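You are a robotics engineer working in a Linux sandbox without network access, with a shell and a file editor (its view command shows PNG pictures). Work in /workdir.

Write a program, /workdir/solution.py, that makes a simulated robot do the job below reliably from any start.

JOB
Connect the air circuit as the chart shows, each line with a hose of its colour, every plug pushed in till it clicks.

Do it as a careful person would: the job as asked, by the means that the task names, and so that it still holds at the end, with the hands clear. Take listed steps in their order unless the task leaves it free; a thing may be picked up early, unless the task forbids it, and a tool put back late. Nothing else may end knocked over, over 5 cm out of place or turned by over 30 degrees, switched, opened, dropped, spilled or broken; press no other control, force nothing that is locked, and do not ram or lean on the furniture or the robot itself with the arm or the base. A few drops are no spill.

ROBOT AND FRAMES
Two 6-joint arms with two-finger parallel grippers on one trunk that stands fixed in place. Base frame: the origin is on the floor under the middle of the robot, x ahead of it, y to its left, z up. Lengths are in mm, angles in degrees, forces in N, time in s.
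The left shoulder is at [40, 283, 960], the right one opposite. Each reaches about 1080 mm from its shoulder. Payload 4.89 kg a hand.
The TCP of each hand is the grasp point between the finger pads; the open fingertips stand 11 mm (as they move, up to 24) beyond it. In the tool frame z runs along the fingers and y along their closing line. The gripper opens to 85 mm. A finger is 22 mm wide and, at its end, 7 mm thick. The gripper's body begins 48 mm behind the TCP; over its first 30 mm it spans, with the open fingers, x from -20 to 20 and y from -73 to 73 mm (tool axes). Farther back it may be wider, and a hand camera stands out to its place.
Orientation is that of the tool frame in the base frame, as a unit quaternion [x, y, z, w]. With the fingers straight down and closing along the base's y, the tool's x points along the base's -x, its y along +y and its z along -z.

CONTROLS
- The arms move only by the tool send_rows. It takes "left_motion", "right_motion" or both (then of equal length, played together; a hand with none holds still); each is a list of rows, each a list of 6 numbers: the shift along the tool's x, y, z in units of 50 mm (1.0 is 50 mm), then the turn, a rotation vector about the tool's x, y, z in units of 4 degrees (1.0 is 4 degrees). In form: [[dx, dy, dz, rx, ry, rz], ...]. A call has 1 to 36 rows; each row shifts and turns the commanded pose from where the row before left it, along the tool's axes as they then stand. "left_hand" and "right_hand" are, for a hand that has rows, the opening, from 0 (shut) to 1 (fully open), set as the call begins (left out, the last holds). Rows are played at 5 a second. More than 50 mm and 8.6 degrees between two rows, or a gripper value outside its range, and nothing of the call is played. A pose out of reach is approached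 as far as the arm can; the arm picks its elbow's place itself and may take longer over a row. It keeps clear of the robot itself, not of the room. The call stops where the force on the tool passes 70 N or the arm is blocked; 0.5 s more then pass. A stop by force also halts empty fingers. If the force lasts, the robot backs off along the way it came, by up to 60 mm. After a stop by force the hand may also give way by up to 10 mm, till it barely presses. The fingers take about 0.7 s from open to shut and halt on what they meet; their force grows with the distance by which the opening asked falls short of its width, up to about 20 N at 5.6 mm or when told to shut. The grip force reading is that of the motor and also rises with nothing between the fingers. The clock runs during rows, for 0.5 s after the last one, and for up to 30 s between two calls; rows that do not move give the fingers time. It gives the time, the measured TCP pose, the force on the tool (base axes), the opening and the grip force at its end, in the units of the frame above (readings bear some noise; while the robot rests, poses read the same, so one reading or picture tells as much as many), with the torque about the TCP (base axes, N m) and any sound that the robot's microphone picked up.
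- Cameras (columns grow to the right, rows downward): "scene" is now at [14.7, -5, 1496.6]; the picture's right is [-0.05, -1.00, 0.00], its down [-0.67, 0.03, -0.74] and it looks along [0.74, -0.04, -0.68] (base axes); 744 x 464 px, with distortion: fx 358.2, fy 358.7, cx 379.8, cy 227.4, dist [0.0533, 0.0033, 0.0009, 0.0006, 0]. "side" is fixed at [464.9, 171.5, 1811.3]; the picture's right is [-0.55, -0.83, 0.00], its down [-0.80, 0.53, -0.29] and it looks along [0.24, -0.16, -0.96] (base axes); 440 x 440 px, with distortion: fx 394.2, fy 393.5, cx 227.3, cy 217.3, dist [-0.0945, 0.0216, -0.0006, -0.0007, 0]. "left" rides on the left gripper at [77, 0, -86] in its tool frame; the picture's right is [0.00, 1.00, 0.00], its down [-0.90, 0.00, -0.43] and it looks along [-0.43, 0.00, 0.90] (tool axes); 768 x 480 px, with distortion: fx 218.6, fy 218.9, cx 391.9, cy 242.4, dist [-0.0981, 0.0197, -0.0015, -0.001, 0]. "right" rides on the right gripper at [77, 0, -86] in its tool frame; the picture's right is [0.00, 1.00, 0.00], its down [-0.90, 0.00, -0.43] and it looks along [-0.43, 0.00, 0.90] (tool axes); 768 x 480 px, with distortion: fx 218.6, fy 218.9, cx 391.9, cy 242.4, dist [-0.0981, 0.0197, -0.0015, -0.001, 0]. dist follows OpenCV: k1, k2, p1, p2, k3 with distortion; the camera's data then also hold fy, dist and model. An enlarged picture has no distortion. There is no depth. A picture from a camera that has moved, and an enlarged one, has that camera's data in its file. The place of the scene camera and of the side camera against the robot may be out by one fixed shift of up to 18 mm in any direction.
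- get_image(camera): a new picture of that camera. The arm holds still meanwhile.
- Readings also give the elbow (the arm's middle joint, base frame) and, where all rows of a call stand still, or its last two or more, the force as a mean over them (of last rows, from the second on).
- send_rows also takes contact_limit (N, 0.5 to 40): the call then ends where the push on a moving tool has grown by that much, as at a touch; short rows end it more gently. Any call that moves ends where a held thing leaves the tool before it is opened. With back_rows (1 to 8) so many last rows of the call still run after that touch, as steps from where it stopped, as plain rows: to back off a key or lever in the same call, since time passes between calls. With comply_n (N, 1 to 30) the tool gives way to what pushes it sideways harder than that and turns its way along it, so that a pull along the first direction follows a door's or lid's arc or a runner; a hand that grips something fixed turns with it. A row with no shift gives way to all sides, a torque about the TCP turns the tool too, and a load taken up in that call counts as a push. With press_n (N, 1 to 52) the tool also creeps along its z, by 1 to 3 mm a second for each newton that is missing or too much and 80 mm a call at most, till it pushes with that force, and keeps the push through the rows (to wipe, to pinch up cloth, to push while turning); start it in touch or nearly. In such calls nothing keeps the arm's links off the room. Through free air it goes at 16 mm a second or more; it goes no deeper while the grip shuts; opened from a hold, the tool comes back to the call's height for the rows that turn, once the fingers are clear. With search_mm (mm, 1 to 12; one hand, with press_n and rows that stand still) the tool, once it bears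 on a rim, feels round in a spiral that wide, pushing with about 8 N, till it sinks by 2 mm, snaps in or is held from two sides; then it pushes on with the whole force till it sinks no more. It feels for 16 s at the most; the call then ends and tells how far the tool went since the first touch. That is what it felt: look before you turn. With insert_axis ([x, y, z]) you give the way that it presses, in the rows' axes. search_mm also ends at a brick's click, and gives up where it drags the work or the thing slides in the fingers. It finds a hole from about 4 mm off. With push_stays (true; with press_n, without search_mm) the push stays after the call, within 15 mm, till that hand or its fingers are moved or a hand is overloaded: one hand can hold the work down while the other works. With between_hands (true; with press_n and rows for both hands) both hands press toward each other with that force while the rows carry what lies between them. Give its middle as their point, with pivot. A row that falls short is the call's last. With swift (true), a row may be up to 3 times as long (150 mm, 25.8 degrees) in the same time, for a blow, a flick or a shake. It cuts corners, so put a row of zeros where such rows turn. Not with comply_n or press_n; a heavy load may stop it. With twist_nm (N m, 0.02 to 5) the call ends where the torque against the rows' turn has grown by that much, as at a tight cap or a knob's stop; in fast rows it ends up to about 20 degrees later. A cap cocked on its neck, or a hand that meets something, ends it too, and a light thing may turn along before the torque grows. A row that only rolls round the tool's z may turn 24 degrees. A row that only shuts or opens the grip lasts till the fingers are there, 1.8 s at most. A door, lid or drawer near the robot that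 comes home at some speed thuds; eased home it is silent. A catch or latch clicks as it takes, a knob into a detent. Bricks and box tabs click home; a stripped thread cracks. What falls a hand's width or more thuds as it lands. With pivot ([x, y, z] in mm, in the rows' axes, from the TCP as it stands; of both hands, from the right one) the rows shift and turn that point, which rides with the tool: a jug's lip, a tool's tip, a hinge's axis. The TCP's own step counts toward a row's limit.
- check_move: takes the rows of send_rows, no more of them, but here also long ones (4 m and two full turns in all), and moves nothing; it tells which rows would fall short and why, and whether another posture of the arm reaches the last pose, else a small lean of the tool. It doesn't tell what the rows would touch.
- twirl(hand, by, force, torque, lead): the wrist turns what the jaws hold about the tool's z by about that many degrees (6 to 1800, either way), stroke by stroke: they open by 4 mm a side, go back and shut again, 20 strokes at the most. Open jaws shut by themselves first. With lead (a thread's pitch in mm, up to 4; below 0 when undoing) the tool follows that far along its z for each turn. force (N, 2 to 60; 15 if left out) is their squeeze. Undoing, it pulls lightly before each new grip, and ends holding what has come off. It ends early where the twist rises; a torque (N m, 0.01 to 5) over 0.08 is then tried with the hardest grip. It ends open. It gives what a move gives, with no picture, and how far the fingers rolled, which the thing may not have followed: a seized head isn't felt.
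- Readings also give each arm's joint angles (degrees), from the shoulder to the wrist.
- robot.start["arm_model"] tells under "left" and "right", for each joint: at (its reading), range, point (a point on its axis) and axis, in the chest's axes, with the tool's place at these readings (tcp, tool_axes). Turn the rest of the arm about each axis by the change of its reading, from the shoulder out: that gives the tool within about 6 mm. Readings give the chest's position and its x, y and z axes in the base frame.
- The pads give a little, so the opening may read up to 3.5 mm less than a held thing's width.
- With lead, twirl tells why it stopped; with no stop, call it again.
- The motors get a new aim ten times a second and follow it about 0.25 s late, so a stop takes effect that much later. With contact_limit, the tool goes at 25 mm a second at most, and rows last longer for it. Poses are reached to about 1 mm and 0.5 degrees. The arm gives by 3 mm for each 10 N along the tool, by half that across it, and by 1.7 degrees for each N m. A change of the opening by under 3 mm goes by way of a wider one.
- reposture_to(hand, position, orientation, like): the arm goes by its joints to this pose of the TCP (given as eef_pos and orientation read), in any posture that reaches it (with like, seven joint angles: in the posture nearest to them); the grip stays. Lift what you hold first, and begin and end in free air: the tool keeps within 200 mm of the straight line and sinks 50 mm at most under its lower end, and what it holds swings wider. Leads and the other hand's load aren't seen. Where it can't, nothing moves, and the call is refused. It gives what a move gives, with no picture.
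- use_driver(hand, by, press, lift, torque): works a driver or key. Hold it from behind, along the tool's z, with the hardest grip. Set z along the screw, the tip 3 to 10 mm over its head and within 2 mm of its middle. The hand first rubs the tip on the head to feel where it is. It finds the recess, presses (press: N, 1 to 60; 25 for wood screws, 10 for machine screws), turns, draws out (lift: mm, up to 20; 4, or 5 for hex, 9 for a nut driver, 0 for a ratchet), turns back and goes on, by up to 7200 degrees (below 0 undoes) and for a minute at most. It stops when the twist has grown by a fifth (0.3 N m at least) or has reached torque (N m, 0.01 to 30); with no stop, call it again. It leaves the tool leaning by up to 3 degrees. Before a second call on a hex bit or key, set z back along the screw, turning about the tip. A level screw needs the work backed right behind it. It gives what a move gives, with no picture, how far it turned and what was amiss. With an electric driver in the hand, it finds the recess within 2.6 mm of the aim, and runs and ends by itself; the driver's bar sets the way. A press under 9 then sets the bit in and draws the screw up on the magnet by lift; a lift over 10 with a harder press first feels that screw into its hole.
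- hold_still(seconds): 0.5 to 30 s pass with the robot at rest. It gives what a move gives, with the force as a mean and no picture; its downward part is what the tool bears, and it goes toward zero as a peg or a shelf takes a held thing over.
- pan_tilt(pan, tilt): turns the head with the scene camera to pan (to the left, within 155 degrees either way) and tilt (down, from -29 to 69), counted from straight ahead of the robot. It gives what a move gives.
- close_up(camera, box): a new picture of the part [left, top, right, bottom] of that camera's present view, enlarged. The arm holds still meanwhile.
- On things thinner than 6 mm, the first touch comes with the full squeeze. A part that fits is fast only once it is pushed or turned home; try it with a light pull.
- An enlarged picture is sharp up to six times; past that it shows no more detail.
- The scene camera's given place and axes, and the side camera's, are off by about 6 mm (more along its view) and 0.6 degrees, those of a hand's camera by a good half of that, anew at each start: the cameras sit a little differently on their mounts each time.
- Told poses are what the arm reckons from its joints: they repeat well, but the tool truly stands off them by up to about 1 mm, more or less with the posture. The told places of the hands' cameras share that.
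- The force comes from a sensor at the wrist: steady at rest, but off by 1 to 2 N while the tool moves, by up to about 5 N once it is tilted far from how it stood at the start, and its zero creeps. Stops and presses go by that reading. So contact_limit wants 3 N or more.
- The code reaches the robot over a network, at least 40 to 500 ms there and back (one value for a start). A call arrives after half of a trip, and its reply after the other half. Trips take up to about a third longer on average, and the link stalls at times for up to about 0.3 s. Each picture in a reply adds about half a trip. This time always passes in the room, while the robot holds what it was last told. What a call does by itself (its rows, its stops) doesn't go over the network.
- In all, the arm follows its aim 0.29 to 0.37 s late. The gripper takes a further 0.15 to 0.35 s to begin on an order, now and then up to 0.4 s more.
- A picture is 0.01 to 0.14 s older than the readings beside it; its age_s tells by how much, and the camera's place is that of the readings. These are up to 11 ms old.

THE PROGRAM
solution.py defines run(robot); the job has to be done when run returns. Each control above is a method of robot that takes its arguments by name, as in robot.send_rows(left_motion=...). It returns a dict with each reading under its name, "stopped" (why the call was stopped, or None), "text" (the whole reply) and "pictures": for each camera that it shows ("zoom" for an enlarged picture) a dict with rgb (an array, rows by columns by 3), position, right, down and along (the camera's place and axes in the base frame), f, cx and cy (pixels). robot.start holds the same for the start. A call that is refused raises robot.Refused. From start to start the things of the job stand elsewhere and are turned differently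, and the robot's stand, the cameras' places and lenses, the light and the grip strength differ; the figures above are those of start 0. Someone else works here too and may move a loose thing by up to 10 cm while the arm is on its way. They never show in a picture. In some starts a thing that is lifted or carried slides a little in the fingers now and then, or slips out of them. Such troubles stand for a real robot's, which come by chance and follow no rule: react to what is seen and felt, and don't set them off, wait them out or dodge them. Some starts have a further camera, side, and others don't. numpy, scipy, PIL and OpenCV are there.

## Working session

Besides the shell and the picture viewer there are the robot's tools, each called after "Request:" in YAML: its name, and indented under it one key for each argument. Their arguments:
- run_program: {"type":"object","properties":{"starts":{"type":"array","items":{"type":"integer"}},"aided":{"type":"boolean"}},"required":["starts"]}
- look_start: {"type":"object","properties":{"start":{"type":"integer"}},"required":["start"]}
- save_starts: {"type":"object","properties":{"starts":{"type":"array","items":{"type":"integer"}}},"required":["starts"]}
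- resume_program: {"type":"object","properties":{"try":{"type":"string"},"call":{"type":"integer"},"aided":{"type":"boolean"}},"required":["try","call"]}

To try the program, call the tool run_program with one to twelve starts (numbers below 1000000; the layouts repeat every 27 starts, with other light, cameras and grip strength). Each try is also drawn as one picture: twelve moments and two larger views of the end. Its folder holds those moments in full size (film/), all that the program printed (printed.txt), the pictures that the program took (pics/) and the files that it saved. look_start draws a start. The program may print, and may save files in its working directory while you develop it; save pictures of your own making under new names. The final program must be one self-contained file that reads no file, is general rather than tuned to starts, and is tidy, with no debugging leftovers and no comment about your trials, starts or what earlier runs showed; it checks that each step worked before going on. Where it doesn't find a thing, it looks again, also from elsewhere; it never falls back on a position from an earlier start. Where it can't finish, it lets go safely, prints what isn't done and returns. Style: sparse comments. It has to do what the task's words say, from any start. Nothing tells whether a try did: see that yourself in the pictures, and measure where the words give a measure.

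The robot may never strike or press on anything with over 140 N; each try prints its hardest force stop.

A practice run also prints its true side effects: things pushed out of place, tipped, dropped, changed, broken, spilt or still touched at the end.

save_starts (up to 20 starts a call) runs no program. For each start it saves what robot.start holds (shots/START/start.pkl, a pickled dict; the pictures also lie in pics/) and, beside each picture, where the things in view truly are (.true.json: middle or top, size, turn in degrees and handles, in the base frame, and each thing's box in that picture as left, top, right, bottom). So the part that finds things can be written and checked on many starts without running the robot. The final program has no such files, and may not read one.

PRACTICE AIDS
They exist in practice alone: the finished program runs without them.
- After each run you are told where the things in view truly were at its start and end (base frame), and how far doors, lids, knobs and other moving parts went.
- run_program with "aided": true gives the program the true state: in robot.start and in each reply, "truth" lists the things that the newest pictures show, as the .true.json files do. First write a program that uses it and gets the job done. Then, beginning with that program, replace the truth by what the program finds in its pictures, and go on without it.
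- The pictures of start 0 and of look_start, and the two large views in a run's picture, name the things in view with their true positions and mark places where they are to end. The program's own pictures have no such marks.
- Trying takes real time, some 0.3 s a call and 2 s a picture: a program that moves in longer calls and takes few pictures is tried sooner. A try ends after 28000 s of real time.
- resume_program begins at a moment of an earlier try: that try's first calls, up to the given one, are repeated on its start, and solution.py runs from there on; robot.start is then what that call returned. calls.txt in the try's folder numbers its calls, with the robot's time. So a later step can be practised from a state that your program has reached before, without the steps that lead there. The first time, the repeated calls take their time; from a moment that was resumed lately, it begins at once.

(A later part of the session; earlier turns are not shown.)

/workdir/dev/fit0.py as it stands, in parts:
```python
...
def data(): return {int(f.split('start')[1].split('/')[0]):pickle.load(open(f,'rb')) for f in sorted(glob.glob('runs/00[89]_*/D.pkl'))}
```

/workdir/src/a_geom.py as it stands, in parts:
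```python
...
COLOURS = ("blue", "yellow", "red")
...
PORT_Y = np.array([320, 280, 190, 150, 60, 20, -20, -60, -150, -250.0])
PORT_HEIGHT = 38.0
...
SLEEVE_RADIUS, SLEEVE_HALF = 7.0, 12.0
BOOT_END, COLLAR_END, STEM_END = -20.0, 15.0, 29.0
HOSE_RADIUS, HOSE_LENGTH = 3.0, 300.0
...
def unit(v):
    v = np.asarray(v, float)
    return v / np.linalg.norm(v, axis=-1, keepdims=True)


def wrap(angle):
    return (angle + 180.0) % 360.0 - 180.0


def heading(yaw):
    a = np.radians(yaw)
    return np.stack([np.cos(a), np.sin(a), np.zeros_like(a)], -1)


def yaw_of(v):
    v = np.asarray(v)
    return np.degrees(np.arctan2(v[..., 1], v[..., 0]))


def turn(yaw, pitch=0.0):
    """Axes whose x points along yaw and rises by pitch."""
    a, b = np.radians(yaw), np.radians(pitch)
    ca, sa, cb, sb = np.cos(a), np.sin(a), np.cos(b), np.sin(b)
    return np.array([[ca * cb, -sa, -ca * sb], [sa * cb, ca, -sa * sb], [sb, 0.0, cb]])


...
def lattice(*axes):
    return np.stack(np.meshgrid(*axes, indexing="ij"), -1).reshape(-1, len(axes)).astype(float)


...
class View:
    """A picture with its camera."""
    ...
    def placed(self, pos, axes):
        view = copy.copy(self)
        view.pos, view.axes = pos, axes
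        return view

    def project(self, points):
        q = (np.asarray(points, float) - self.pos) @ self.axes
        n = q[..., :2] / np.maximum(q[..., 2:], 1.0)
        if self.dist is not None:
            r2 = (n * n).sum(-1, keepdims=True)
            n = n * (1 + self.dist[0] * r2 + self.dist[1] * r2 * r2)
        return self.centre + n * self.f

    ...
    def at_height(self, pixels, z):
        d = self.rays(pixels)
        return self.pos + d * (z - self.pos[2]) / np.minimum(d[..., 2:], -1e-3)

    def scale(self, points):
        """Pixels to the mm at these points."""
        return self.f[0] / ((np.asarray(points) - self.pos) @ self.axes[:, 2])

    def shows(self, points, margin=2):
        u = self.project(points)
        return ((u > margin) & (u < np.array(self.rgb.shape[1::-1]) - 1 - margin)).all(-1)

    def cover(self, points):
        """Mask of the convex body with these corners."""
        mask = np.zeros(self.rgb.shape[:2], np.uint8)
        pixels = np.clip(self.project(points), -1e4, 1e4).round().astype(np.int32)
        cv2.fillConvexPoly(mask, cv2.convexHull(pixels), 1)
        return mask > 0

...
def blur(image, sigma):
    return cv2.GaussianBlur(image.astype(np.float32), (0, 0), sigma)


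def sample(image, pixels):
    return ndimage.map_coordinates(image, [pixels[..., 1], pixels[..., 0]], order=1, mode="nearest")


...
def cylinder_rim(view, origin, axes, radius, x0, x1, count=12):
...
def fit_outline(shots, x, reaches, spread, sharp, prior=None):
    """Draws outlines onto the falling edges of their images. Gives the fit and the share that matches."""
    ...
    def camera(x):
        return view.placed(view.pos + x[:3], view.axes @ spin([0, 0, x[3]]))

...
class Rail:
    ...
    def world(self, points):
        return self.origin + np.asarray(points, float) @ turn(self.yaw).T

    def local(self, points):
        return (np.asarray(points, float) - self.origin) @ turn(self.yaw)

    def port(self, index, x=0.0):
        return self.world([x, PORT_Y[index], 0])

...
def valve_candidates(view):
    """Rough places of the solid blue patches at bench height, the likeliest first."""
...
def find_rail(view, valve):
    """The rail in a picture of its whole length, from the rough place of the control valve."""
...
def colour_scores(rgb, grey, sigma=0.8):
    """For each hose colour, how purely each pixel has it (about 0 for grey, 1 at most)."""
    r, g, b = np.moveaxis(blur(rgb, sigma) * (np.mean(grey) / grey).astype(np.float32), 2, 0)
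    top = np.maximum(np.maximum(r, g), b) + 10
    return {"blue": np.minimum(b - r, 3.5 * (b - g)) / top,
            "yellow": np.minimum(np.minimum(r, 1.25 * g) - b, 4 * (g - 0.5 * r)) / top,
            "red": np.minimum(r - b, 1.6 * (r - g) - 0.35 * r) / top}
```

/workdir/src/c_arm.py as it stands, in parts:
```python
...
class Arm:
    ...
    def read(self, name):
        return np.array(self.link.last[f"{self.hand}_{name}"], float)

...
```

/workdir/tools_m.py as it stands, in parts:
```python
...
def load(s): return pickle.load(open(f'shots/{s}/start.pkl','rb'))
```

View /workdir/v/a.png

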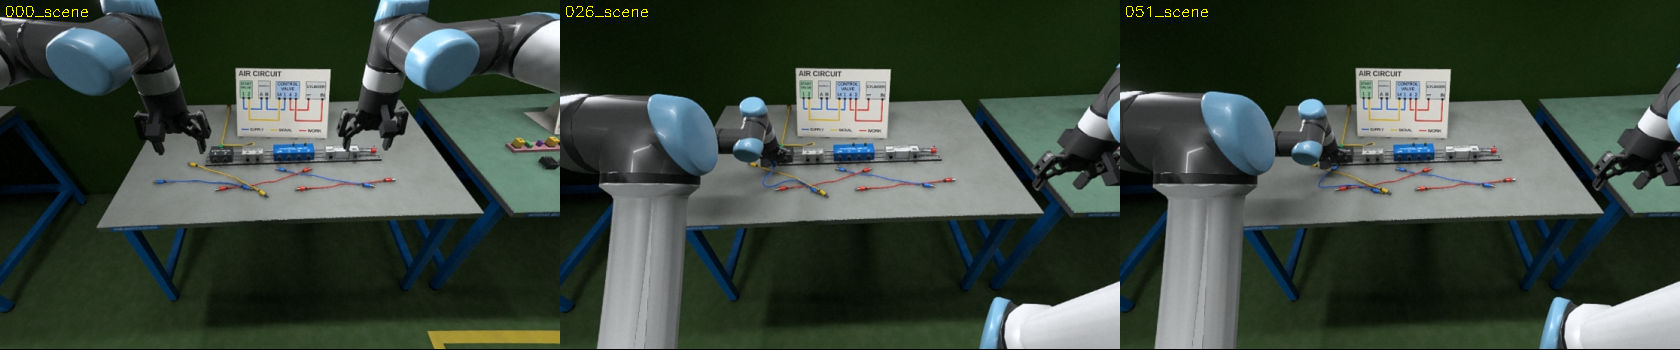

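```bash
cd /workdir && cat > src/b_see.py <<'E'


# ---------------------------------------------------------------- chart

def pairings(items):
    """All ways to split the items into pairs; an odd one is left out."""
    if len(items) < 2:
        yield []
    elif len(items) % 2:
        for item in items:
            yield from pairings([i for i in items if i != item])
    else:
        for other in items[1:]:
            for rest in pairings([i for i in items[1:] if i != other]):
                yield [(items[0], other)] + rest


def chart_stubs(view, inks, scale):
    """Colour, dot and bottom corner of each line that leaves a port's dot downward."""
    grey = blur(view.rgb.max(2), 0.8)
    size = 2 * int(2.6 * scale) + 1
    dark = (grey < 0.5 * np.percentile(grey, 85)).astype(np.uint8)
    dark = cv2.morphologyEx(dark, cv2.MORPH_OPEN, cv2.getStructuringElement(cv2.MORPH_ELLIPSE, (size, size)))
    _, _, stats, centres = cv2.connectedComponentsWithStats(dark)
    ways = heading(np.arange(68, 112.1, 1.0))[:, :2]
    steps = np.arange(8 * scale, 200 * scale)
    stubs = []
    for (_, _, width, height, _), dot in zip(stats[1:], centres[1:]):
        if max(width, height) > 18 * scale:
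            continue
        for colour, ink in inks.items():
            runs = np.cumprod(sample(ink, dot + ways[:, None] * steps[:, None]) > 0.5, axis=1).sum(1)
            if runs.max() > 12 * scale:
                way = unit(ways[runs >= runs.max() - 1].mean(0))
                stubs.append((colour, dot, dot + way * (steps[runs.max() - 1] - 2 * scale)))
    return sorted(stubs, key=lambda stub: stub[1][0])


def read_chart(view, scale):
    """The chart's lines as (colour, left port, right port), or None."""
    pixels = view.rgb.reshape(-1, 3)
    paper = np.median(pixels[pixels.min(1) >= np.percentile(pixels.min(1), 80)], 0)
    inks = {c: (s > 0.3).astype(np.float32) for c, s in colour_scores(view.rgb, paper).items()}
    stubs = chart_stubs(view, inks, scale)
    if len(stubs) != len(PORT_Y):
        return None
    lines = []
    for colour, ink in inks.items():
        ports = [i for i, stub in enumerate(stubs) if stub[0] == colour]
        wide = cv2.dilate(ink, np.ones((5, 1)))
        drawn = {(i, j): sample(wide, np.linspace(stubs[i][2], stubs[j][2], 100)).mean()
                 for i, j in itertools.combinations(ports, 2)}
        best = max(pairings(ports), key=lambda pairs: sum(drawn[p] for p in pairs))
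        if len(ports) % 2 or any(drawn[p] < 0.6 for p in best):
            return None
        lines += [(colour, i, j) for i, j in best]
    return lines


# ---------------------------------------------------------------- hoses and plugs

# Boxes (x, x, y, y, z, z) in the rail frame.
VALVE_BOX = (17, 76, -87, 87, -23, 23)
ROD_BOX = (24, 62, -365, -272, -23, 16)
RAIL_BOXES = np.array([(8, 110, -368, 368, -38, -21), (17, 86, 257, 343, -23, 38), (17, 70, 127, 213, -23, 23),
                       VALVE_BOX, (17, 66, -274, -126, -23, 23), ROD_BOX]
                      + [(0, 17, y - 9, y + 9, -9, 9) for y in PORT_Y], float)
WORK_AREA = (-330, 60, -660, 700)


def box_corners(box):
    return lattice(box[:2], box[2:4], box[4:])


@dataclass(eq=False)
class Plug:
    colour: str
    pos: np.ndarray
    yaw: float
    pitch: float = 0.0
    port: int = None
    score: float = 0.0

    def at(self, along):
        return self.pos + np.multiply.outer(along, turn(self.yaw, self.pitch)[:, 0])

    def pose(self):
        return np.r_[self.pos, self.yaw, self.pitch]


@dataclass(eq=False)
class Hose:
    """Its plugs (one only where the other is hidden), and its middle line from the first."""
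    colour: str
    ends: list
    line: np.ndarray
    covered: int = 0

    def line_from(self, plug):
        return self.line if plug is self.ends[0] else self.line[::-1]


def seated_plug(rail, port, colour):
    return Plug(colour, rail.port(port, -COLLAR_END), rail.yaw, port=port)


class Sight:
    """A view of the bench, split into the hoses' colours."""

    def __init__(self, view, rail, grey=None):
        self.view, self.rail = view, rail
        if grey is None:
            spots = rail.world(lattice(np.arange(-270, 0, 6), np.arange(-600, 600, 6), [-PORT_HEIGHT]))
            seen = spots[view.shows(spots)]
            u = view.project(seen if len(seen) else spots).astype(int)
            colours = view.rgb[np.clip(u[:, 1], 0, len(view.rgb) - 1), np.clip(u[:, 0], 0, view.rgb.shape[1] - 1)]
            light = colours.min(1)
            grey = np.median(colours[light >= np.percentile(light, 50)], 0) + 1.0
        self.grey = grey
        self.light = blur(view.rgb.max(2), 0.8) / grey.max()
        self.scores = colour_scores(view.rgb, grey)
        if rail is not None:
            self.scores["blue"][view.cover(rail.world(box_corners(VALVE_BOX)))] = 0
            self.scores["red"][view.cover(rail.world(box_corners(ROD_BOX)))] = 0
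        self.own = {c: cv2.morphologyEx(np.clip((s - 0.2) / 0.2, 0, 1), cv2.MORPH_CLOSE, np.ones((3, 3)))
                    for c, s in self.scores.items()}
        self.any = np.maximum.reduce(list(self.own.values()))

    def plug_scores(self, colour, centres, yaws):
        """How much the picture looks like a plug at each of these poses."""
        axis = heading(yaws)
        across = unit(np.cross(axis, centres - self.view.pos))
        crest = np.cross(axis, across)

        def mean(image, along, side, up):
            spots = lattice(along, side, up)
            points = centres[:, None] + spots @ np.stack([axis, across, crest], 1)
            return sample(image, self.view.project(points)).mean(1)

        own = self.own[colour]
        boot = mean(own, [-15, -17.5], [0], [4]) + np.clip(mean(self.light, [-15, -17.5], [-1.5, 1.5], [4]), 0.3, 0.9)
        return (mean(own, [-10, -5, 0, 5, 10], [-5, 0, 5], [4.5]) - 0.6 * mean(own, [-8, 0, 8], [-10, 10], [0])
                - 0.4 * (boot - 0.3) - 0.3 * mean(own, [15, 20, 25], [0], [6])
                + 0.25 * mean(own, [-25, -29, -33], [0], [1.5]))

    def sleeve_shot(self, colour):
        return self.scores[colour], lambda x: cylinder_rim(
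            self.view, x[:3], turn(x[3], x[4]), SLEEVE_RADIUS, -SLEEVE_HALF, SLEEVE_HALF, 8)

    def find_plugs(self, colour, z):
        """Loose plugs of this colour, taken to lie at height z; the clearest first."""
        depth = cv2.distanceTransform((self.own[colour] > 0.5).astype(np.uint8), cv2.DIST_L2, 5)
        rows, columns = np.nonzero(depth > 2)
        places = self.view.at_height(np.c_[columns, rows], z)
        width = depth[rows, columns] / self.view.scale(places)
        x, y, _ = self.rail.local(places).T
        x0, x1, y0, y1 = WORK_AREA
        keep = (width > 4.2) & (x > x0) & (x < x1) & (y > y0) & (y < y1)
        places = places[keep][np.argsort(-width[keep])]
        trials = lattice(np.arange(-10, 11, 2.5), [-2, 0, 2], np.arange(0, 360, 10))
        found = []
        for _ in range(16):
            if not len(places):
                break
            yaws = trials[:, 2]
            centres = places[0] + trials[:, :1] * heading(yaws) + trials[:, 1:2] * heading(yaws + 90)
            scores = self.plug_scores(colour, centres, yaws)
            k = scores.argmax()
            if scores[k] > 0.6:
                found.append(Plug(colour, centres[k], float(yaws[k]), score=float(scores[k])))
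            places = places[np.linalg.norm(places - places[0], axis=1) > 10]
        plugs = []
        for plug in sorted(found, key=lambda p: -p.score):
            if all(np.linalg.norm(plug.at(np.linspace(-9, 9, 5)) - p.pos, axis=1).min() > 10 for p in plugs):
                reach = self.view.scale(plug.pos) * np.array([3, 2, 1.5])
                x, _ = fit_outline([self.sleeve_shot(colour)], plug.pose(), np.maximum(reach, 2.5),
                                   (5, 5, 0.01, 15, 0.01), 0.04)
                plug.pos, plug.yaw = x[:3], wrap(x[3])
                plugs.append(plug)
        return plugs

    def follow(self, plug, others):
        """Follows the hose that leaves a plug: (cost, line) to each plug it arrives at, and its best loose run."""
        z, step = self.rail.table + HOSE_RADIUS, 5.0

        def outlet(p):
            boot, back = self.view.at_height(self.view.project(p.at([BOOT_END, BOOT_END - 5])), z)
            return boot, yaw_of(back - boot)

        own = blur(self.own[plug.colour], 1.2 * self.view.scale(plug.pos))
        misfit = 1.6 * (1 - own) - 0.9 * (self.any - self.own[plug.colour])
        goals = {other: outlet(other) for other in others}
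        start, yaw = outlet(plug)
        lines, yaws, costs = start[None, None], np.array([yaw]), np.zeros(1)
        bends = np.array([-45, -30, -20, -12, -6, 0, 6, 12, 20, 30, 45.0])
        arrivals, run = {}, lines[0]
        for count in range(1, int(1.4 * HOSE_LENGTH / step)):
            parent = np.repeat(np.arange(len(yaws)), len(bends))
            yaws = (yaws[:, None] + bends).ravel()
            ends = lines[parent, -1] + step * heading(yaws)
            costs = (costs[:, None] + (bends / 32) ** 2).ravel() + sample(misfit, self.view.project(ends))
            order = np.argsort(costs)
            cells = np.c_[ends[order, :2] / 2, yaws[order] / 10].round().astype(int) @ [1, 4099, 4099 ** 2]
            keep = order[np.sort(np.unique(cells, return_index=True)[1])[:250]]
            lines = np.concatenate([lines[parent[keep]], ends[keep, None]], 1)
            yaws, costs = yaws[keep], costs[keep]
            if costs[0] < 2 + 0.45 * count and count * step <= HOSE_LENGTH and sample(own, self.view.project(lines[0, -1:])) > 0.5:
                run = lines[0]
            for other, (boot, back) in goals.items():
                miss = np.linalg.norm(lines[:, -1] - boot, axis=1)
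                total = (costs + (miss / 4) ** 2 + (wrap(yaws - back - 180) / 35) ** 2
                         + ((count * step - HOSE_LENGTH) / 35) ** 2)
                k = total.argmin()
                if miss[k] < 10 and total[k] < arrivals.get(other, (np.inf,))[0]:
                    arrivals[other] = (total[k], lines[k])
        return arrivals, run

    def hose(self, ends, line):
        """A hose from its traced line, raised where it hangs from a port."""
        pixels = self.view.project(line)
        covered = int((sample(self.any - self.own[ends[0].colour], pixels) > 0.6).sum())
        along = np.arange(len(line)) * 5.0
        rise = np.zeros(len(line))
        for plug, distance in zip(ends, (along, along[::-1])):
            if plug.port is not None:
                rise = np.maximum(rise, np.cos(np.minimum(distance / 150, 1) * np.pi / 2) ** 2)
        z = self.rail.table + HOSE_RADIUS + (PORT_HEIGHT - HOSE_RADIUS) * rise
        return Hose(ends[0].colour, list(ends), self.view.at_height(pixels, z[:, None]), covered)

    def find_hoses(self, colour, seated, known=()):
        """The hoses of one colour. Pairs of plugs that lie as they did in known hoses are preferred."""
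        def is_seated(plug):
            return any(np.linalg.norm(self.view.project(plug.pos) - self.view.project(s.pos))
                       < 14 * self.view.scale(s.pos) for s in seated)

        loose = [p for p in self.find_plugs(colour, self.rail.table + SLEEVE_RADIUS) if not is_seated(p)]
        plugs = (list(seated) + loose)[:6]
        traces = {p: self.follow(p, [q for q in plugs if q is not p]) for p in plugs}
        links = []
        for p, q in itertools.combinations(plugs, 2):
            ways = [traces[a][0][b] + ((a, b),) for a, b in ((p, q), (q, p)) if b in traces[a][0]]
            if ways:
                cost, line, ends = min(ways, key=lambda way: way[0])
                for hose in known:
                    same = [any(np.linalg.norm(e.pos - old.pos) < 8 for old in hose.ends) for e in ends]
                    cost -= 6 * all(same)
                links.append((cost - 10 * sum(1.0 if e.port is not None else e.score for e in ends) - 35, line, ends))
        sets = [s for n in range(4) for s in itertools.combinations(links, n)
                if len({e for link in s for e in link[2]}) == 2 * n]
        hoses = [self.hose(ends, line) for _, line, ends in min(sets, key=lambda s: sum(link[0] for link in s))]
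        paired = [e for hose in hoses for e in hose.ends]
        return hoses + [self.hose([p], traces[p][1]) for p in plugs
                        if p not in paired and (p.port is not None or p.score > 0.85)]


def mosaic(views):
    """One picture out of several enlargements from the same camera."""
    f = np.mean([v.f for v in views], 0)
    corners = np.array([(np.array(p) - v.centre) / v.f * f for v in views for p in ((0, 0), v.rgb.shape[1::-1])])
    whole = copy.copy(views[0])
    whole.f, whole.centre = f, -corners.min(0)
    width, height = np.ceil(np.ptp(corners, axis=0)).astype(int)
    whole.rgb = np.zeros((height, width, 3), np.uint8)
    for v in views:
        warp = np.c_[np.diag(f / v.f), whole.centre - v.centre * f / v.f]
        whole.rgb = cv2.warpAffine(v.rgb, warp, (int(width), int(height)), whole.rgb, borderMode=cv2.BORDER_TRANSPARENT)
    return whole
E
cat > dev/show.py <<'E'
import cv2,numpy as np
def draw(sight,hoses,out=None):
    v=sight.view; im=v.rgb[:,:,::-1].copy()
    for k,h in enumerate(hoses):
        col=[(255,255,255),(0,255,0),(255,0,255),(255,255,0),(0,128,255)][k%5] if len(h.ends)==2 else (0,0,0)
        for p in v.project(h.line)[::2]: cv2.circle(im,tuple(p.round().astype(int)),1,col,-1)
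        for e in h.ends:
            a,b=v.project(e.at([0,45])).round().astype(int); cv2.arrowedLine(im,tuple(a),tuple(b),col,1,tipLength=.2)
    if out: cv2.imwrite(out,im)
    return im
E
cat > t.py <<'E'
exec(open('src/a_geom.py').read()+open('src/b_see.py').read())
from dev.fit0 import data
from dev.show import draw
import json,time
out=[]
for s,D in data().items():
    v=View(D['scene']); rail,m=find_rail(View(D['rail']),valve_candidates(v)[0])
    ch=View(D['chart']); print(s,read_chart(ch,ch.scale(rail.world([290,0,100]))))
    T=json.load(open(f'shots/{s}/pics/000_side.true.json'))['things']; T2=json.load(open(f'shots/{s}/pics/000_scene.true.json'))['things']; T=max(T,T2,key=len)
    P=np.array([t['centre']+[t['yaw']+90] for t in T if t['name']=='hose plug'])
    y0=min((-120,-70,-20,30,80),key=lambda y:abs(y-rail.origin[1])); true=Rail(np.array([853.5,y0,778]),0)
    w=mosaic([View(D['hl']),View(D['hr'])]); Rm=turn(true.yaw-rail.yaw)
    w=w.placed(true.origin+Rm@(w.pos-rail.origin),Rm@w.axes)
    t0=time.time(); S=Sight(w,true); H=[h for c in COLOURS for h in S.find_hoses(c,[])]
    E=[]
    for h in H:
        for e in h.ends:
            c=e.at(4.5); k=np.linalg.norm(P[:,:3]-c,axis=1).argmin(); E.append(np.r_[c[:2]-P[k,:2],wrap(e.yaw-P[k,3]),e.score*10])
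    E=np.array(E); print('   ',[(len(h.ends),len(h.line)*5,h.covered) for h in H],abs(E).max(0),E[:,3].min().round(1),round(time.time()-t0,1))
    im=draw(S,H); u=w.project(true.world(lattice([-300,80],[-560,640],[-38]))).astype(int); out.append(cv2.resize(im[max(0,u[:,1].min()):u[:,1].max(),max(0,u[:,0].min()):u[:,0].max()],(860,220)))
out.append(out[0]*0)
cv2.imwrite('v/a.png',np.vstack([np.hstack(out[i:i+2]) for i in range(0,12,2)]))
E
python3 t.py
```

```text
0 None
    [(2, 305, 0), (2, 310, 6), (2, 310, 9)] [10.6  6.4  5.1 12.4] 9.3 0.8
1 None
    [(2, 310, 0), (2, 310, 0), (2, 305, 0)] [ 1.9  2.4  7.9 12.5] 11.4 0.9
2 None
    [(2, 300, 0), (2, 305, 0), (2, 300, 0)] [ 4.6  4.7  3.9 12.4] 10.3 0.8
11 None
    [(2, 305, 0), (2, 305, 2), (2, 305, 0)] [ 5.4  2.3  8.  12.5] 11.8 0.7
14 None
    [(2, 310, 0), (2, 305, 0), (2, 300, 0)] [ 3.8  4.   5.1 12.5] 11.7 0.8
21 None
    [(2, 310, 0), (2, 310, 0), (2, 305, 0)] [ 9.7  7.5  6.2 12.5] 10.9 0.9
23 [('blue', 0, 2), ('blue', 3, 5), ('yellow', 1, 4), ('red', 6, 8), ('red', 7, 9)]
    [(2, 310, 0), (2, 305, 8), (2, 305, 0)] [ 6.9  2.6  5.4 12.4] 11.8 0.9
26 None
    [(2, 380, 0), (2, 375, 0), (2, 305, 0), (2, 305, 0)] [  9.8  43.4 171.2  12.5] 6.5 0.9
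3 None
    [(2, 325, 0), (2, 315, 0), (2, 315, 0), (2, 305, 5)] [ 10.6  43.4 179.7  12.5] 7.9 1.2
5 None
    [(2, 370, 0), (2, 375, 0), (2, 305, 3), (2, 305, 0)] [  3.6  41.4 154.8  12.5] 7.6 1.0
9 None
    [(2, 370, 0), (2, 375, 0), (2, 305, 0), (2, 305, 3)] [  4.8  42.8 158.4  12.3] 7.1 1.1
```

View /workdir/v/a.png

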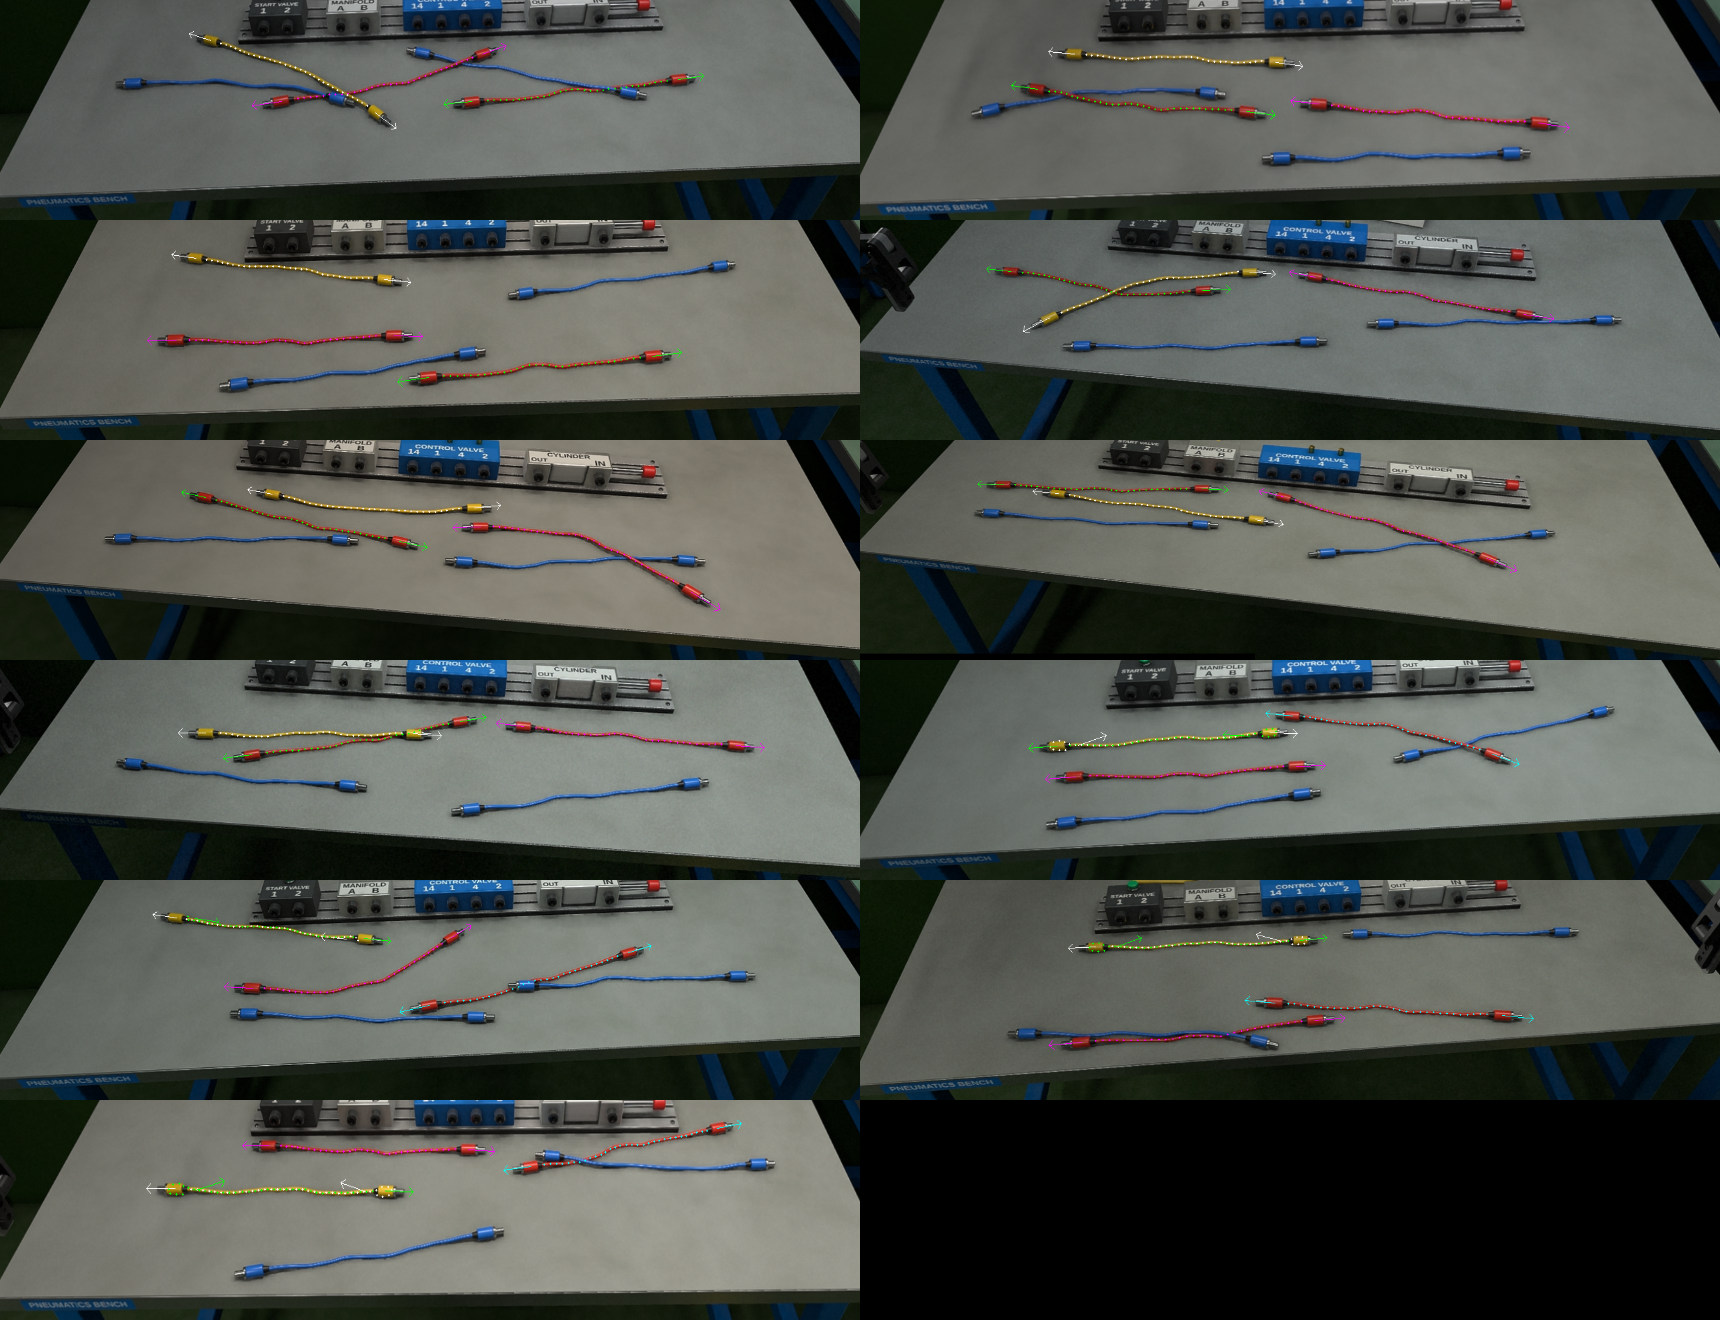

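```bash
cd /workdir; ls; ls src dev runs | head -100; cat src/a_geom.py
```

```text
dev
pics
runs
shots
solution.py
src
start0
t.py
t2.py
tools_m.py
v
dev:
base.py
fit0.py
mont.py
show.py

runs:
002_start1
004_start0
005_start0
006_start0
007_start0
008_start0
008_start1
008_start2
009_start11
009_start14
009_start21
009_start23
009_start26
009_start3
009_start5
009_start9
010_start0

src:
a_geom.py
b_see.py
c_arm.py
"""Connects the air circuit: reads the chart, then plugs in one hose end after the other."""
import copy
import itertools
from dataclasses import dataclass

import cv2
import numpy as np
from scipy import ndimage
from scipy.optimize import least_squares
from scipy.spatial import cKDTree
from scipy.spatial.transform import Rotation

UP = np.array([0.0, 0.0, 1.0])
HANDS = ("left", "right")
COLOURS = ("blue", "yellow", "red")

# Sizes of the parts in mm. Rail frame: x into the ports, y to the left, origin
# on the line of the ports' mouths, in the middle of the control valve.
PORT_NAMES = ("START 1", "START 2", "MANIFOLD A", "MANIFOLD B", "CONTROL 14",
              "CONTROL 1", "CONTROL 4", "CONTROL 2", "CYLINDER OUT", "CYLINDER IN")
PORT_Y = np.array([320, 280, 190, 150, 60, 20, -20, -60, -150, -250.0])
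PORT_HEIGHT = 38.0
BENCH_HEIGHT = 740.0
RING_RADIUS, RING_DEPTH = 7.8, 4.0
# Along a plug, from the middle of its coloured sleeve.
SLEEVE_RADIUS, SLEEVE_HALF = 7.0, 12.0
BOOT_END, COLLAR_END, STEM_END = -20.0, 15.0, 29.0
HOSE_RADIUS, HOSE_LENGTH = 3.0, 300.0


class Trouble(Exception):
    """A step did not work out."""


def unit(v):
    v = np.asarray(v, float)
    return v / np.linalg.norm(v, axis=-1, keepdims=True)


def wrap(angle):
    return (angle + 180.0) % 360.0 - 180.0


def heading(yaw):
    a = np.radians(yaw)
    return np.stack([np.cos(a), np.sin(a), np.zeros_like(a)], -1)


def yaw_of(v):
    v = np.asarray(v)
    return np.degrees(np.arctan2(v[..., 1], v[..., 0]))


def turn(yaw, pitch=0.0):
    """Axes whose x points along yaw and rises by pitch."""
    a, b = np.radians(yaw), np.radians(pitch)
    ca, sa, cb, sb = np.cos(a), np.sin(a), np.cos(b), np.sin(b)
    return np.array([[ca * cb, -sa, -ca * sb], [sa * cb, ca, -sa * sb], [sb, 0.0, cb]])


def spin(vector):
    return Rotation.from_rotvec(np.radians(vector)).as_matrix()


def tool_axes(yaw, lean=0.0, roll=0.0):
    """Fingers down, leaning toward yaw, closing across it; the camera trails behind."""
    return turn(yaw) @ spin([roll, 0, 0]) @ turn(0, lean) @ np.diag([-1.0, 1.0, -1.0])


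def lattice(*axes):
    return np.stack(np.meshgrid(*axes, indexing="ij"), -1).reshape(-1, len(axes)).astype(float)


# ---------------------------------------------------------------- pictures

class View:
    """A picture with its camera."""

    def __init__(self, pic):
        self.rgb = np.asarray(pic["rgb"])
        self.pos = np.array(pic["position"], float)
        self.axes = np.column_stack([pic["right"], pic["down"], pic["along"]]).astype(float)
        self.f = np.array([pic["f"], pic.get("fy", pic["f"])], float)
        self.centre = np.array([pic["cx"], pic["cy"]], float)
        self.dist = None if pic.get("dist") is None else np.array(pic["dist"], float)

    def placed(self, pos, axes):
        view = copy.copy(self)
        view.pos, view.axes = pos, axes
        return view

    def project(self, points):
        q = (np.asarray(points, float) - self.pos) @ self.axes
        n = q[..., :2] / np.maximum(q[..., 2:], 1.0)
        if self.dist is not None:
            r2 = (n * n).sum(-1, keepdims=True)
            n = n * (1 + self.dist[0] * r2 + self.dist[1] * r2 * r2)
        return self.centre + n * self.f

    def rays(self, pixels):
        n = bent = (np.asarray(pixels, float) - self.centre) / self.f
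        if self.dist is not None:
            for _ in range(8):
                r2 = (n * n).sum(-1, keepdims=True)
                n = bent / (1 + self.dist[0] * r2 + self.dist[1] * r2 * r2)
        return n @ self.axes[:, :2].T + self.axes[:, 2]

    def at_height(self, pixels, z):
        d = self.rays(pixels)
        return self.pos + d * (z - self.pos[2]) / np.minimum(d[..., 2:], -1e-3)

    def scale(self, points):
        """Pixels to the mm at these points."""
        return self.f[0] / ((np.asarray(points) - self.pos) @ self.axes[:, 2])

    def shows(self, points, margin=2):
        u = self.project(points)
        return ((u > margin) & (u < np.array(self.rgb.shape[1::-1]) - 1 - margin)).all(-1)

    def cover(self, points):
        """Mask of the convex body with these corners."""
        mask = np.zeros(self.rgb.shape[:2], np.uint8)
        pixels = np.clip(self.project(points), -1e4, 1e4).round().astype(np.int32)
        cv2.fillConvexPoly(mask, cv2.convexHull(pixels), 1)
        return mask > 0

    def darkness(self):
        return -np.log(blur(self.rgb.max(2), 1.0) + 8)


def blur(image, sigma):
    return cv2.GaussianBlur(image.astype(np.float32), (0, 0), sigma)


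def sample(image, pixels):
    return ndimage.map_coordinates(image, [pixels[..., 1], pixels[..., 0]], order=1, mode="nearest")


def rim(view, points, tangents, inside):
    """Pixels of contour points, and their normals away from the inside."""
    u = view.project(points)
    t = view.project(points + 0.1 * tangents) - u
    n = unit(np.c_[t[:, 1], -t[:, 0]] + 1e-9)
    return u, n * np.sign(((u - view.project(inside)) * n).sum(1) + 1e-9)[:, None]


def cylinder_rim(view, origin, axes, radius, x0, x1, count=12):
    eye = (view.pos - origin) @ axes
    mid = np.arctan2(eye[2], eye[1])
    half = np.arccos(min(1.0, radius / np.hypot(eye[1], eye[2])))
    t = np.linspace(-1, 1, count + 2)[1:-1]
    arcs = [mid + np.pi + t * (np.pi - half) if seen else mid + t * half
            for seen in (eye[0] < x0, eye[0] > x1)]
    side = np.linspace(x0, x1, max(2, int((x1 - x0) / 2)) + 2)[1:-1]
    a = np.concatenate(arcs + [np.full(len(side), mid + s * half) for s in (-1, 1)])
    x = np.concatenate([np.full(count, x0), np.full(count, x1), side, side])
    tangents = np.c_[0 * a, -np.sin(a), np.cos(a)]
    tangents[2 * count:] = (1, 0, 0)
    points = np.c_[x, radius * np.cos(a), radius * np.sin(a)]
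    return rim(view, origin + points @ axes.T, tangents @ axes.T, origin + axes[:, 0] * (x0 + x1) / 2)


def join_rims(rims):
    return tuple(np.vstack(part) for part in zip(*rims))


def seek_outline(image, outline, guesses, span, gap, cap):
    """The guess and pixel shift at which the image falls most steeply across the outline."""
    step = max(1, int(gap * 0.7))
    shifts = lattice(*(np.arange(-s, s + 1, step) for s in span)).astype(int)
    top = np.array(image.shape[::-1]) - 1
    best = (-np.inf, None, None)
    for guess in guesses:
        u, n = outline(guess)
        inner, outer = (np.clip((u + s * gap * n).round().astype(int) + shifts[:, None], 0, top) for s in (-1, 1))
        fall = image[inner[..., 1], inner[..., 0]] - image[outer[..., 1], outer[..., 0]]
        score = np.clip(fall, -cap, cap).mean(1)
        if score.max() > best[0]:
            best = (score.max(), np.array(guess, float), u + shifts[score.argmax()])
    _, guess, pixels = best
    return least_squares(lambda x: np.r_[(outline(x)[0] - pixels).ravel(), x - guess], guess).x


def fit_outline(shots, x, reaches, spread, sharp, prior=None):
    """Draws outlines onto the falling edges of their images. Gives the fit and the share that matches."""
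    x = np.array(x, float)
    prior = x.copy() if prior is None else np.array(prior, float)
    for reach in reaches:
        found = []
        for image, outline in shots:
            u, n = outline(x)
            s = np.arange(-reach, reach + 0.01, 0.25)
            slope = -np.gradient(sample(image, u[:, None] + s[:, None] * n[:, None]), 0.25, axis=1)
            k = (slope * np.exp(-0.5 * (s / reach) ** 2)).argmax(1)
            weight = np.clip(slope[np.arange(len(k)), k] / sharp, 0, 1)
            seen = ((u > 3) & (u < np.array(image.shape[::-1]) - 4)).all(1)
            weight[(k == 0) | (k == len(s) - 1) | ~seen] = 0
            found.append((outline, u + s[k, None] * n, n, weight, seen))

        def misses(p):
            return np.concatenate([((outline(p)[0] - edge) * n).sum(1) for outline, edge, n, _, _ in found])

        weight, seen = (np.concatenate([f[i] for f in found]) for i in (3, 4))
        soft = max(0.7, reach / 5)

        def residuals(p):
            r = misses(p) * weight
            return np.r_[np.sign(r) * soft * np.sqrt(np.log1p((r / soft) ** 2)), (p - prior) / spread]

        x = x + least_squares(lambda d: residuals(x + d), np.zeros(len(x)), max_nfev=12).x
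    good = (np.abs(misses(x)) < 1.5) & (weight > 0.5)
    return x, good.sum() / max(seen.sum(), 1)


# ---------------------------------------------------------------- hand camera and rail

def finger_contour():
    """Edges of the fully open pads in the tool frame, with tangents and inner points."""
    rows = []
    for side in (-1, 1):
        inner, outer, middle = side * 42.7, side * 50.1, (0, side * 47, -5)
        rows += [((x, inner, 10.6), (1, 0, 0), middle) for x in np.linspace(-4, 4, 8)]
        rows += [((-11, inner, z), (0, 0, 1), middle) for z in np.linspace(-12, 2, 8)]
        rows += [((10.1, side * y, 8.5), (0, 1, 0), middle) for y in np.linspace(44, 48.5, 8)]
        rows += [((11, outer, z), (0, 0, 1), middle) for z in np.linspace(0, 4, 4)]
    return [np.array(part, float) for part in zip(*rows)]


def fit_mount(view):
    """Corrects a hand camera, given in the tool frame, by the sight of its open fingers."""
    contour = finger_contour()

    def camera(x):
        return view.placed(view.pos + x[:3], view.axes @ spin([0, 0, x[3]]))

    def outline(x):
        return rim(camera(x), *contour)

    image = view.darkness()
    depths = [np.r_[d * unit(-view.pos), 0] for d in np.arange(-9, 9.1, 1.5)]
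    x = seek_outline(image, outline, depths, (50, 50), 3, 0.4)
    x, match = fit_outline([(image, outline)], x, (6, 4, 3, 3), (10, 10, 10, 0.5), 0.04, np.zeros(4))
    return camera(x), match


@dataclass
class Rail:
    origin: np.ndarray
    yaw: float

    @property
    def table(self):
        return self.origin[2] - PORT_HEIGHT

    def world(self, points):
        return self.origin + np.asarray(points, float) @ turn(self.yaw).T

    def local(self, points):
        return (np.asarray(points, float) - self.origin) @ turn(self.yaw)

    def port(self, index, x=0.0):
        return self.world([x, PORT_Y[index], 0])

    def pose(self):
        return np.r_[self.origin, self.yaw]


def ring_outline(view, ports):
    def outline(x):
        axes = turn(x[3])
        return join_rims(cylinder_rim(view, x[:3] + axes[:, 1] * PORT_Y[i], axes, RING_RADIUS, 0, RING_DEPTH)
                         for i in ports)
    return outline


def valve_candidates(view):
    """Rough places of the solid blue patches at bench height, the likeliest first."""
    blue = (colour_scores(view.rgb, np.ones(3))["blue"] > 0.5).astype(np.uint8)
    blue = cv2.morphologyEx(blue, cv2.MORPH_CLOSE, np.ones((3, 3)))
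    blue = cv2.morphologyEx(blue, cv2.MORPH_OPEN, np.ones((5, 5)))
    _, _, stats, centres = cv2.connectedComponentsWithStats(blue)
    places = view.at_height(centres[1:], BENCH_HEIGHT + 50)
    sizes = stats[1:, 2:4] / view.scale(places)[:, None]
    misfit = np.abs(np.log(sizes / (170, 65))).sum(1)
    return [places[i] for i in np.argsort(misfit) if misfit[i] < 1.5]


def find_rail(view, valve):
    """The rail in a picture of its whole length, from the rough place of the control valve."""
    outline = ring_outline(view, range(len(PORT_Y)))
    image = view.darkness()
    scale = view.scale(valve)
    guesses = [np.r_[view.pos + (valve - view.pos) * far - turn(yaw) @ [35, 0, 10], yaw]
               for far in np.arange(0.88, 1.125, 0.015) for yaw in np.arange(-16, 16.1, 1.0)]
    coarse = lambda x: tuple(part[::4] for part in outline(x))
    x = seek_outline(blur(image, 1.0), coarse, guesses, (int(16 * scale), int(18 * scale)), 3, 0.5)
    x, match = fit_outline([(image, outline)], x, (4, 3, 2.5), (20, 20, 20, 3), 0.04)
    return Rail(x[:3], x[3]), match


def fit_ports(view, rail, ports):
    """The rail as a close picture of some of its ports shows it."""
    outline = ring_outline(view, ports)
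    image = view.darkness()
    middle = rail.world([0, PORT_Y[ports].mean(), 0])
    scale = view.scale(middle)
    guesses = [rail.pose() + np.r_[d * unit(middle - view.pos), 0] for d in np.arange(-30, 31, 3)]
    coarse = lambda x: tuple(part[::2] for part in outline(x))
    x = seek_outline(blur(image, 1.0), coarse, guesses, (int(19 * scale), int(35 * scale)), 4, 0.4)
    x, match = fit_outline([(image, outline)], x, (7, 4, 3, 2.5), (30, 30, 30, 1.5), 0.04)
    return Rail(x[:3], x[3]), match


def colour_scores(rgb, grey, sigma=0.8):
    """For each hose colour, how purely each pixel has it (about 0 for grey, 1 at most)."""
    r, g, b = np.moveaxis(blur(rgb, sigma) * (np.mean(grey) / grey).astype(np.float32), 2, 0)
    top = np.maximum(np.maximum(r, g), b) + 10
    return {"blue": np.minimum(b - r, 3.5 * (b - g)) / top,
            "yellow": np.minimum(np.minimum(r, 1.25 * g) - b, 4 * (g - 0.5 * r)) / top,
            "red": np.minimum(r - b, 1.6 * (r - g) - 0.35 * r) / top}
```

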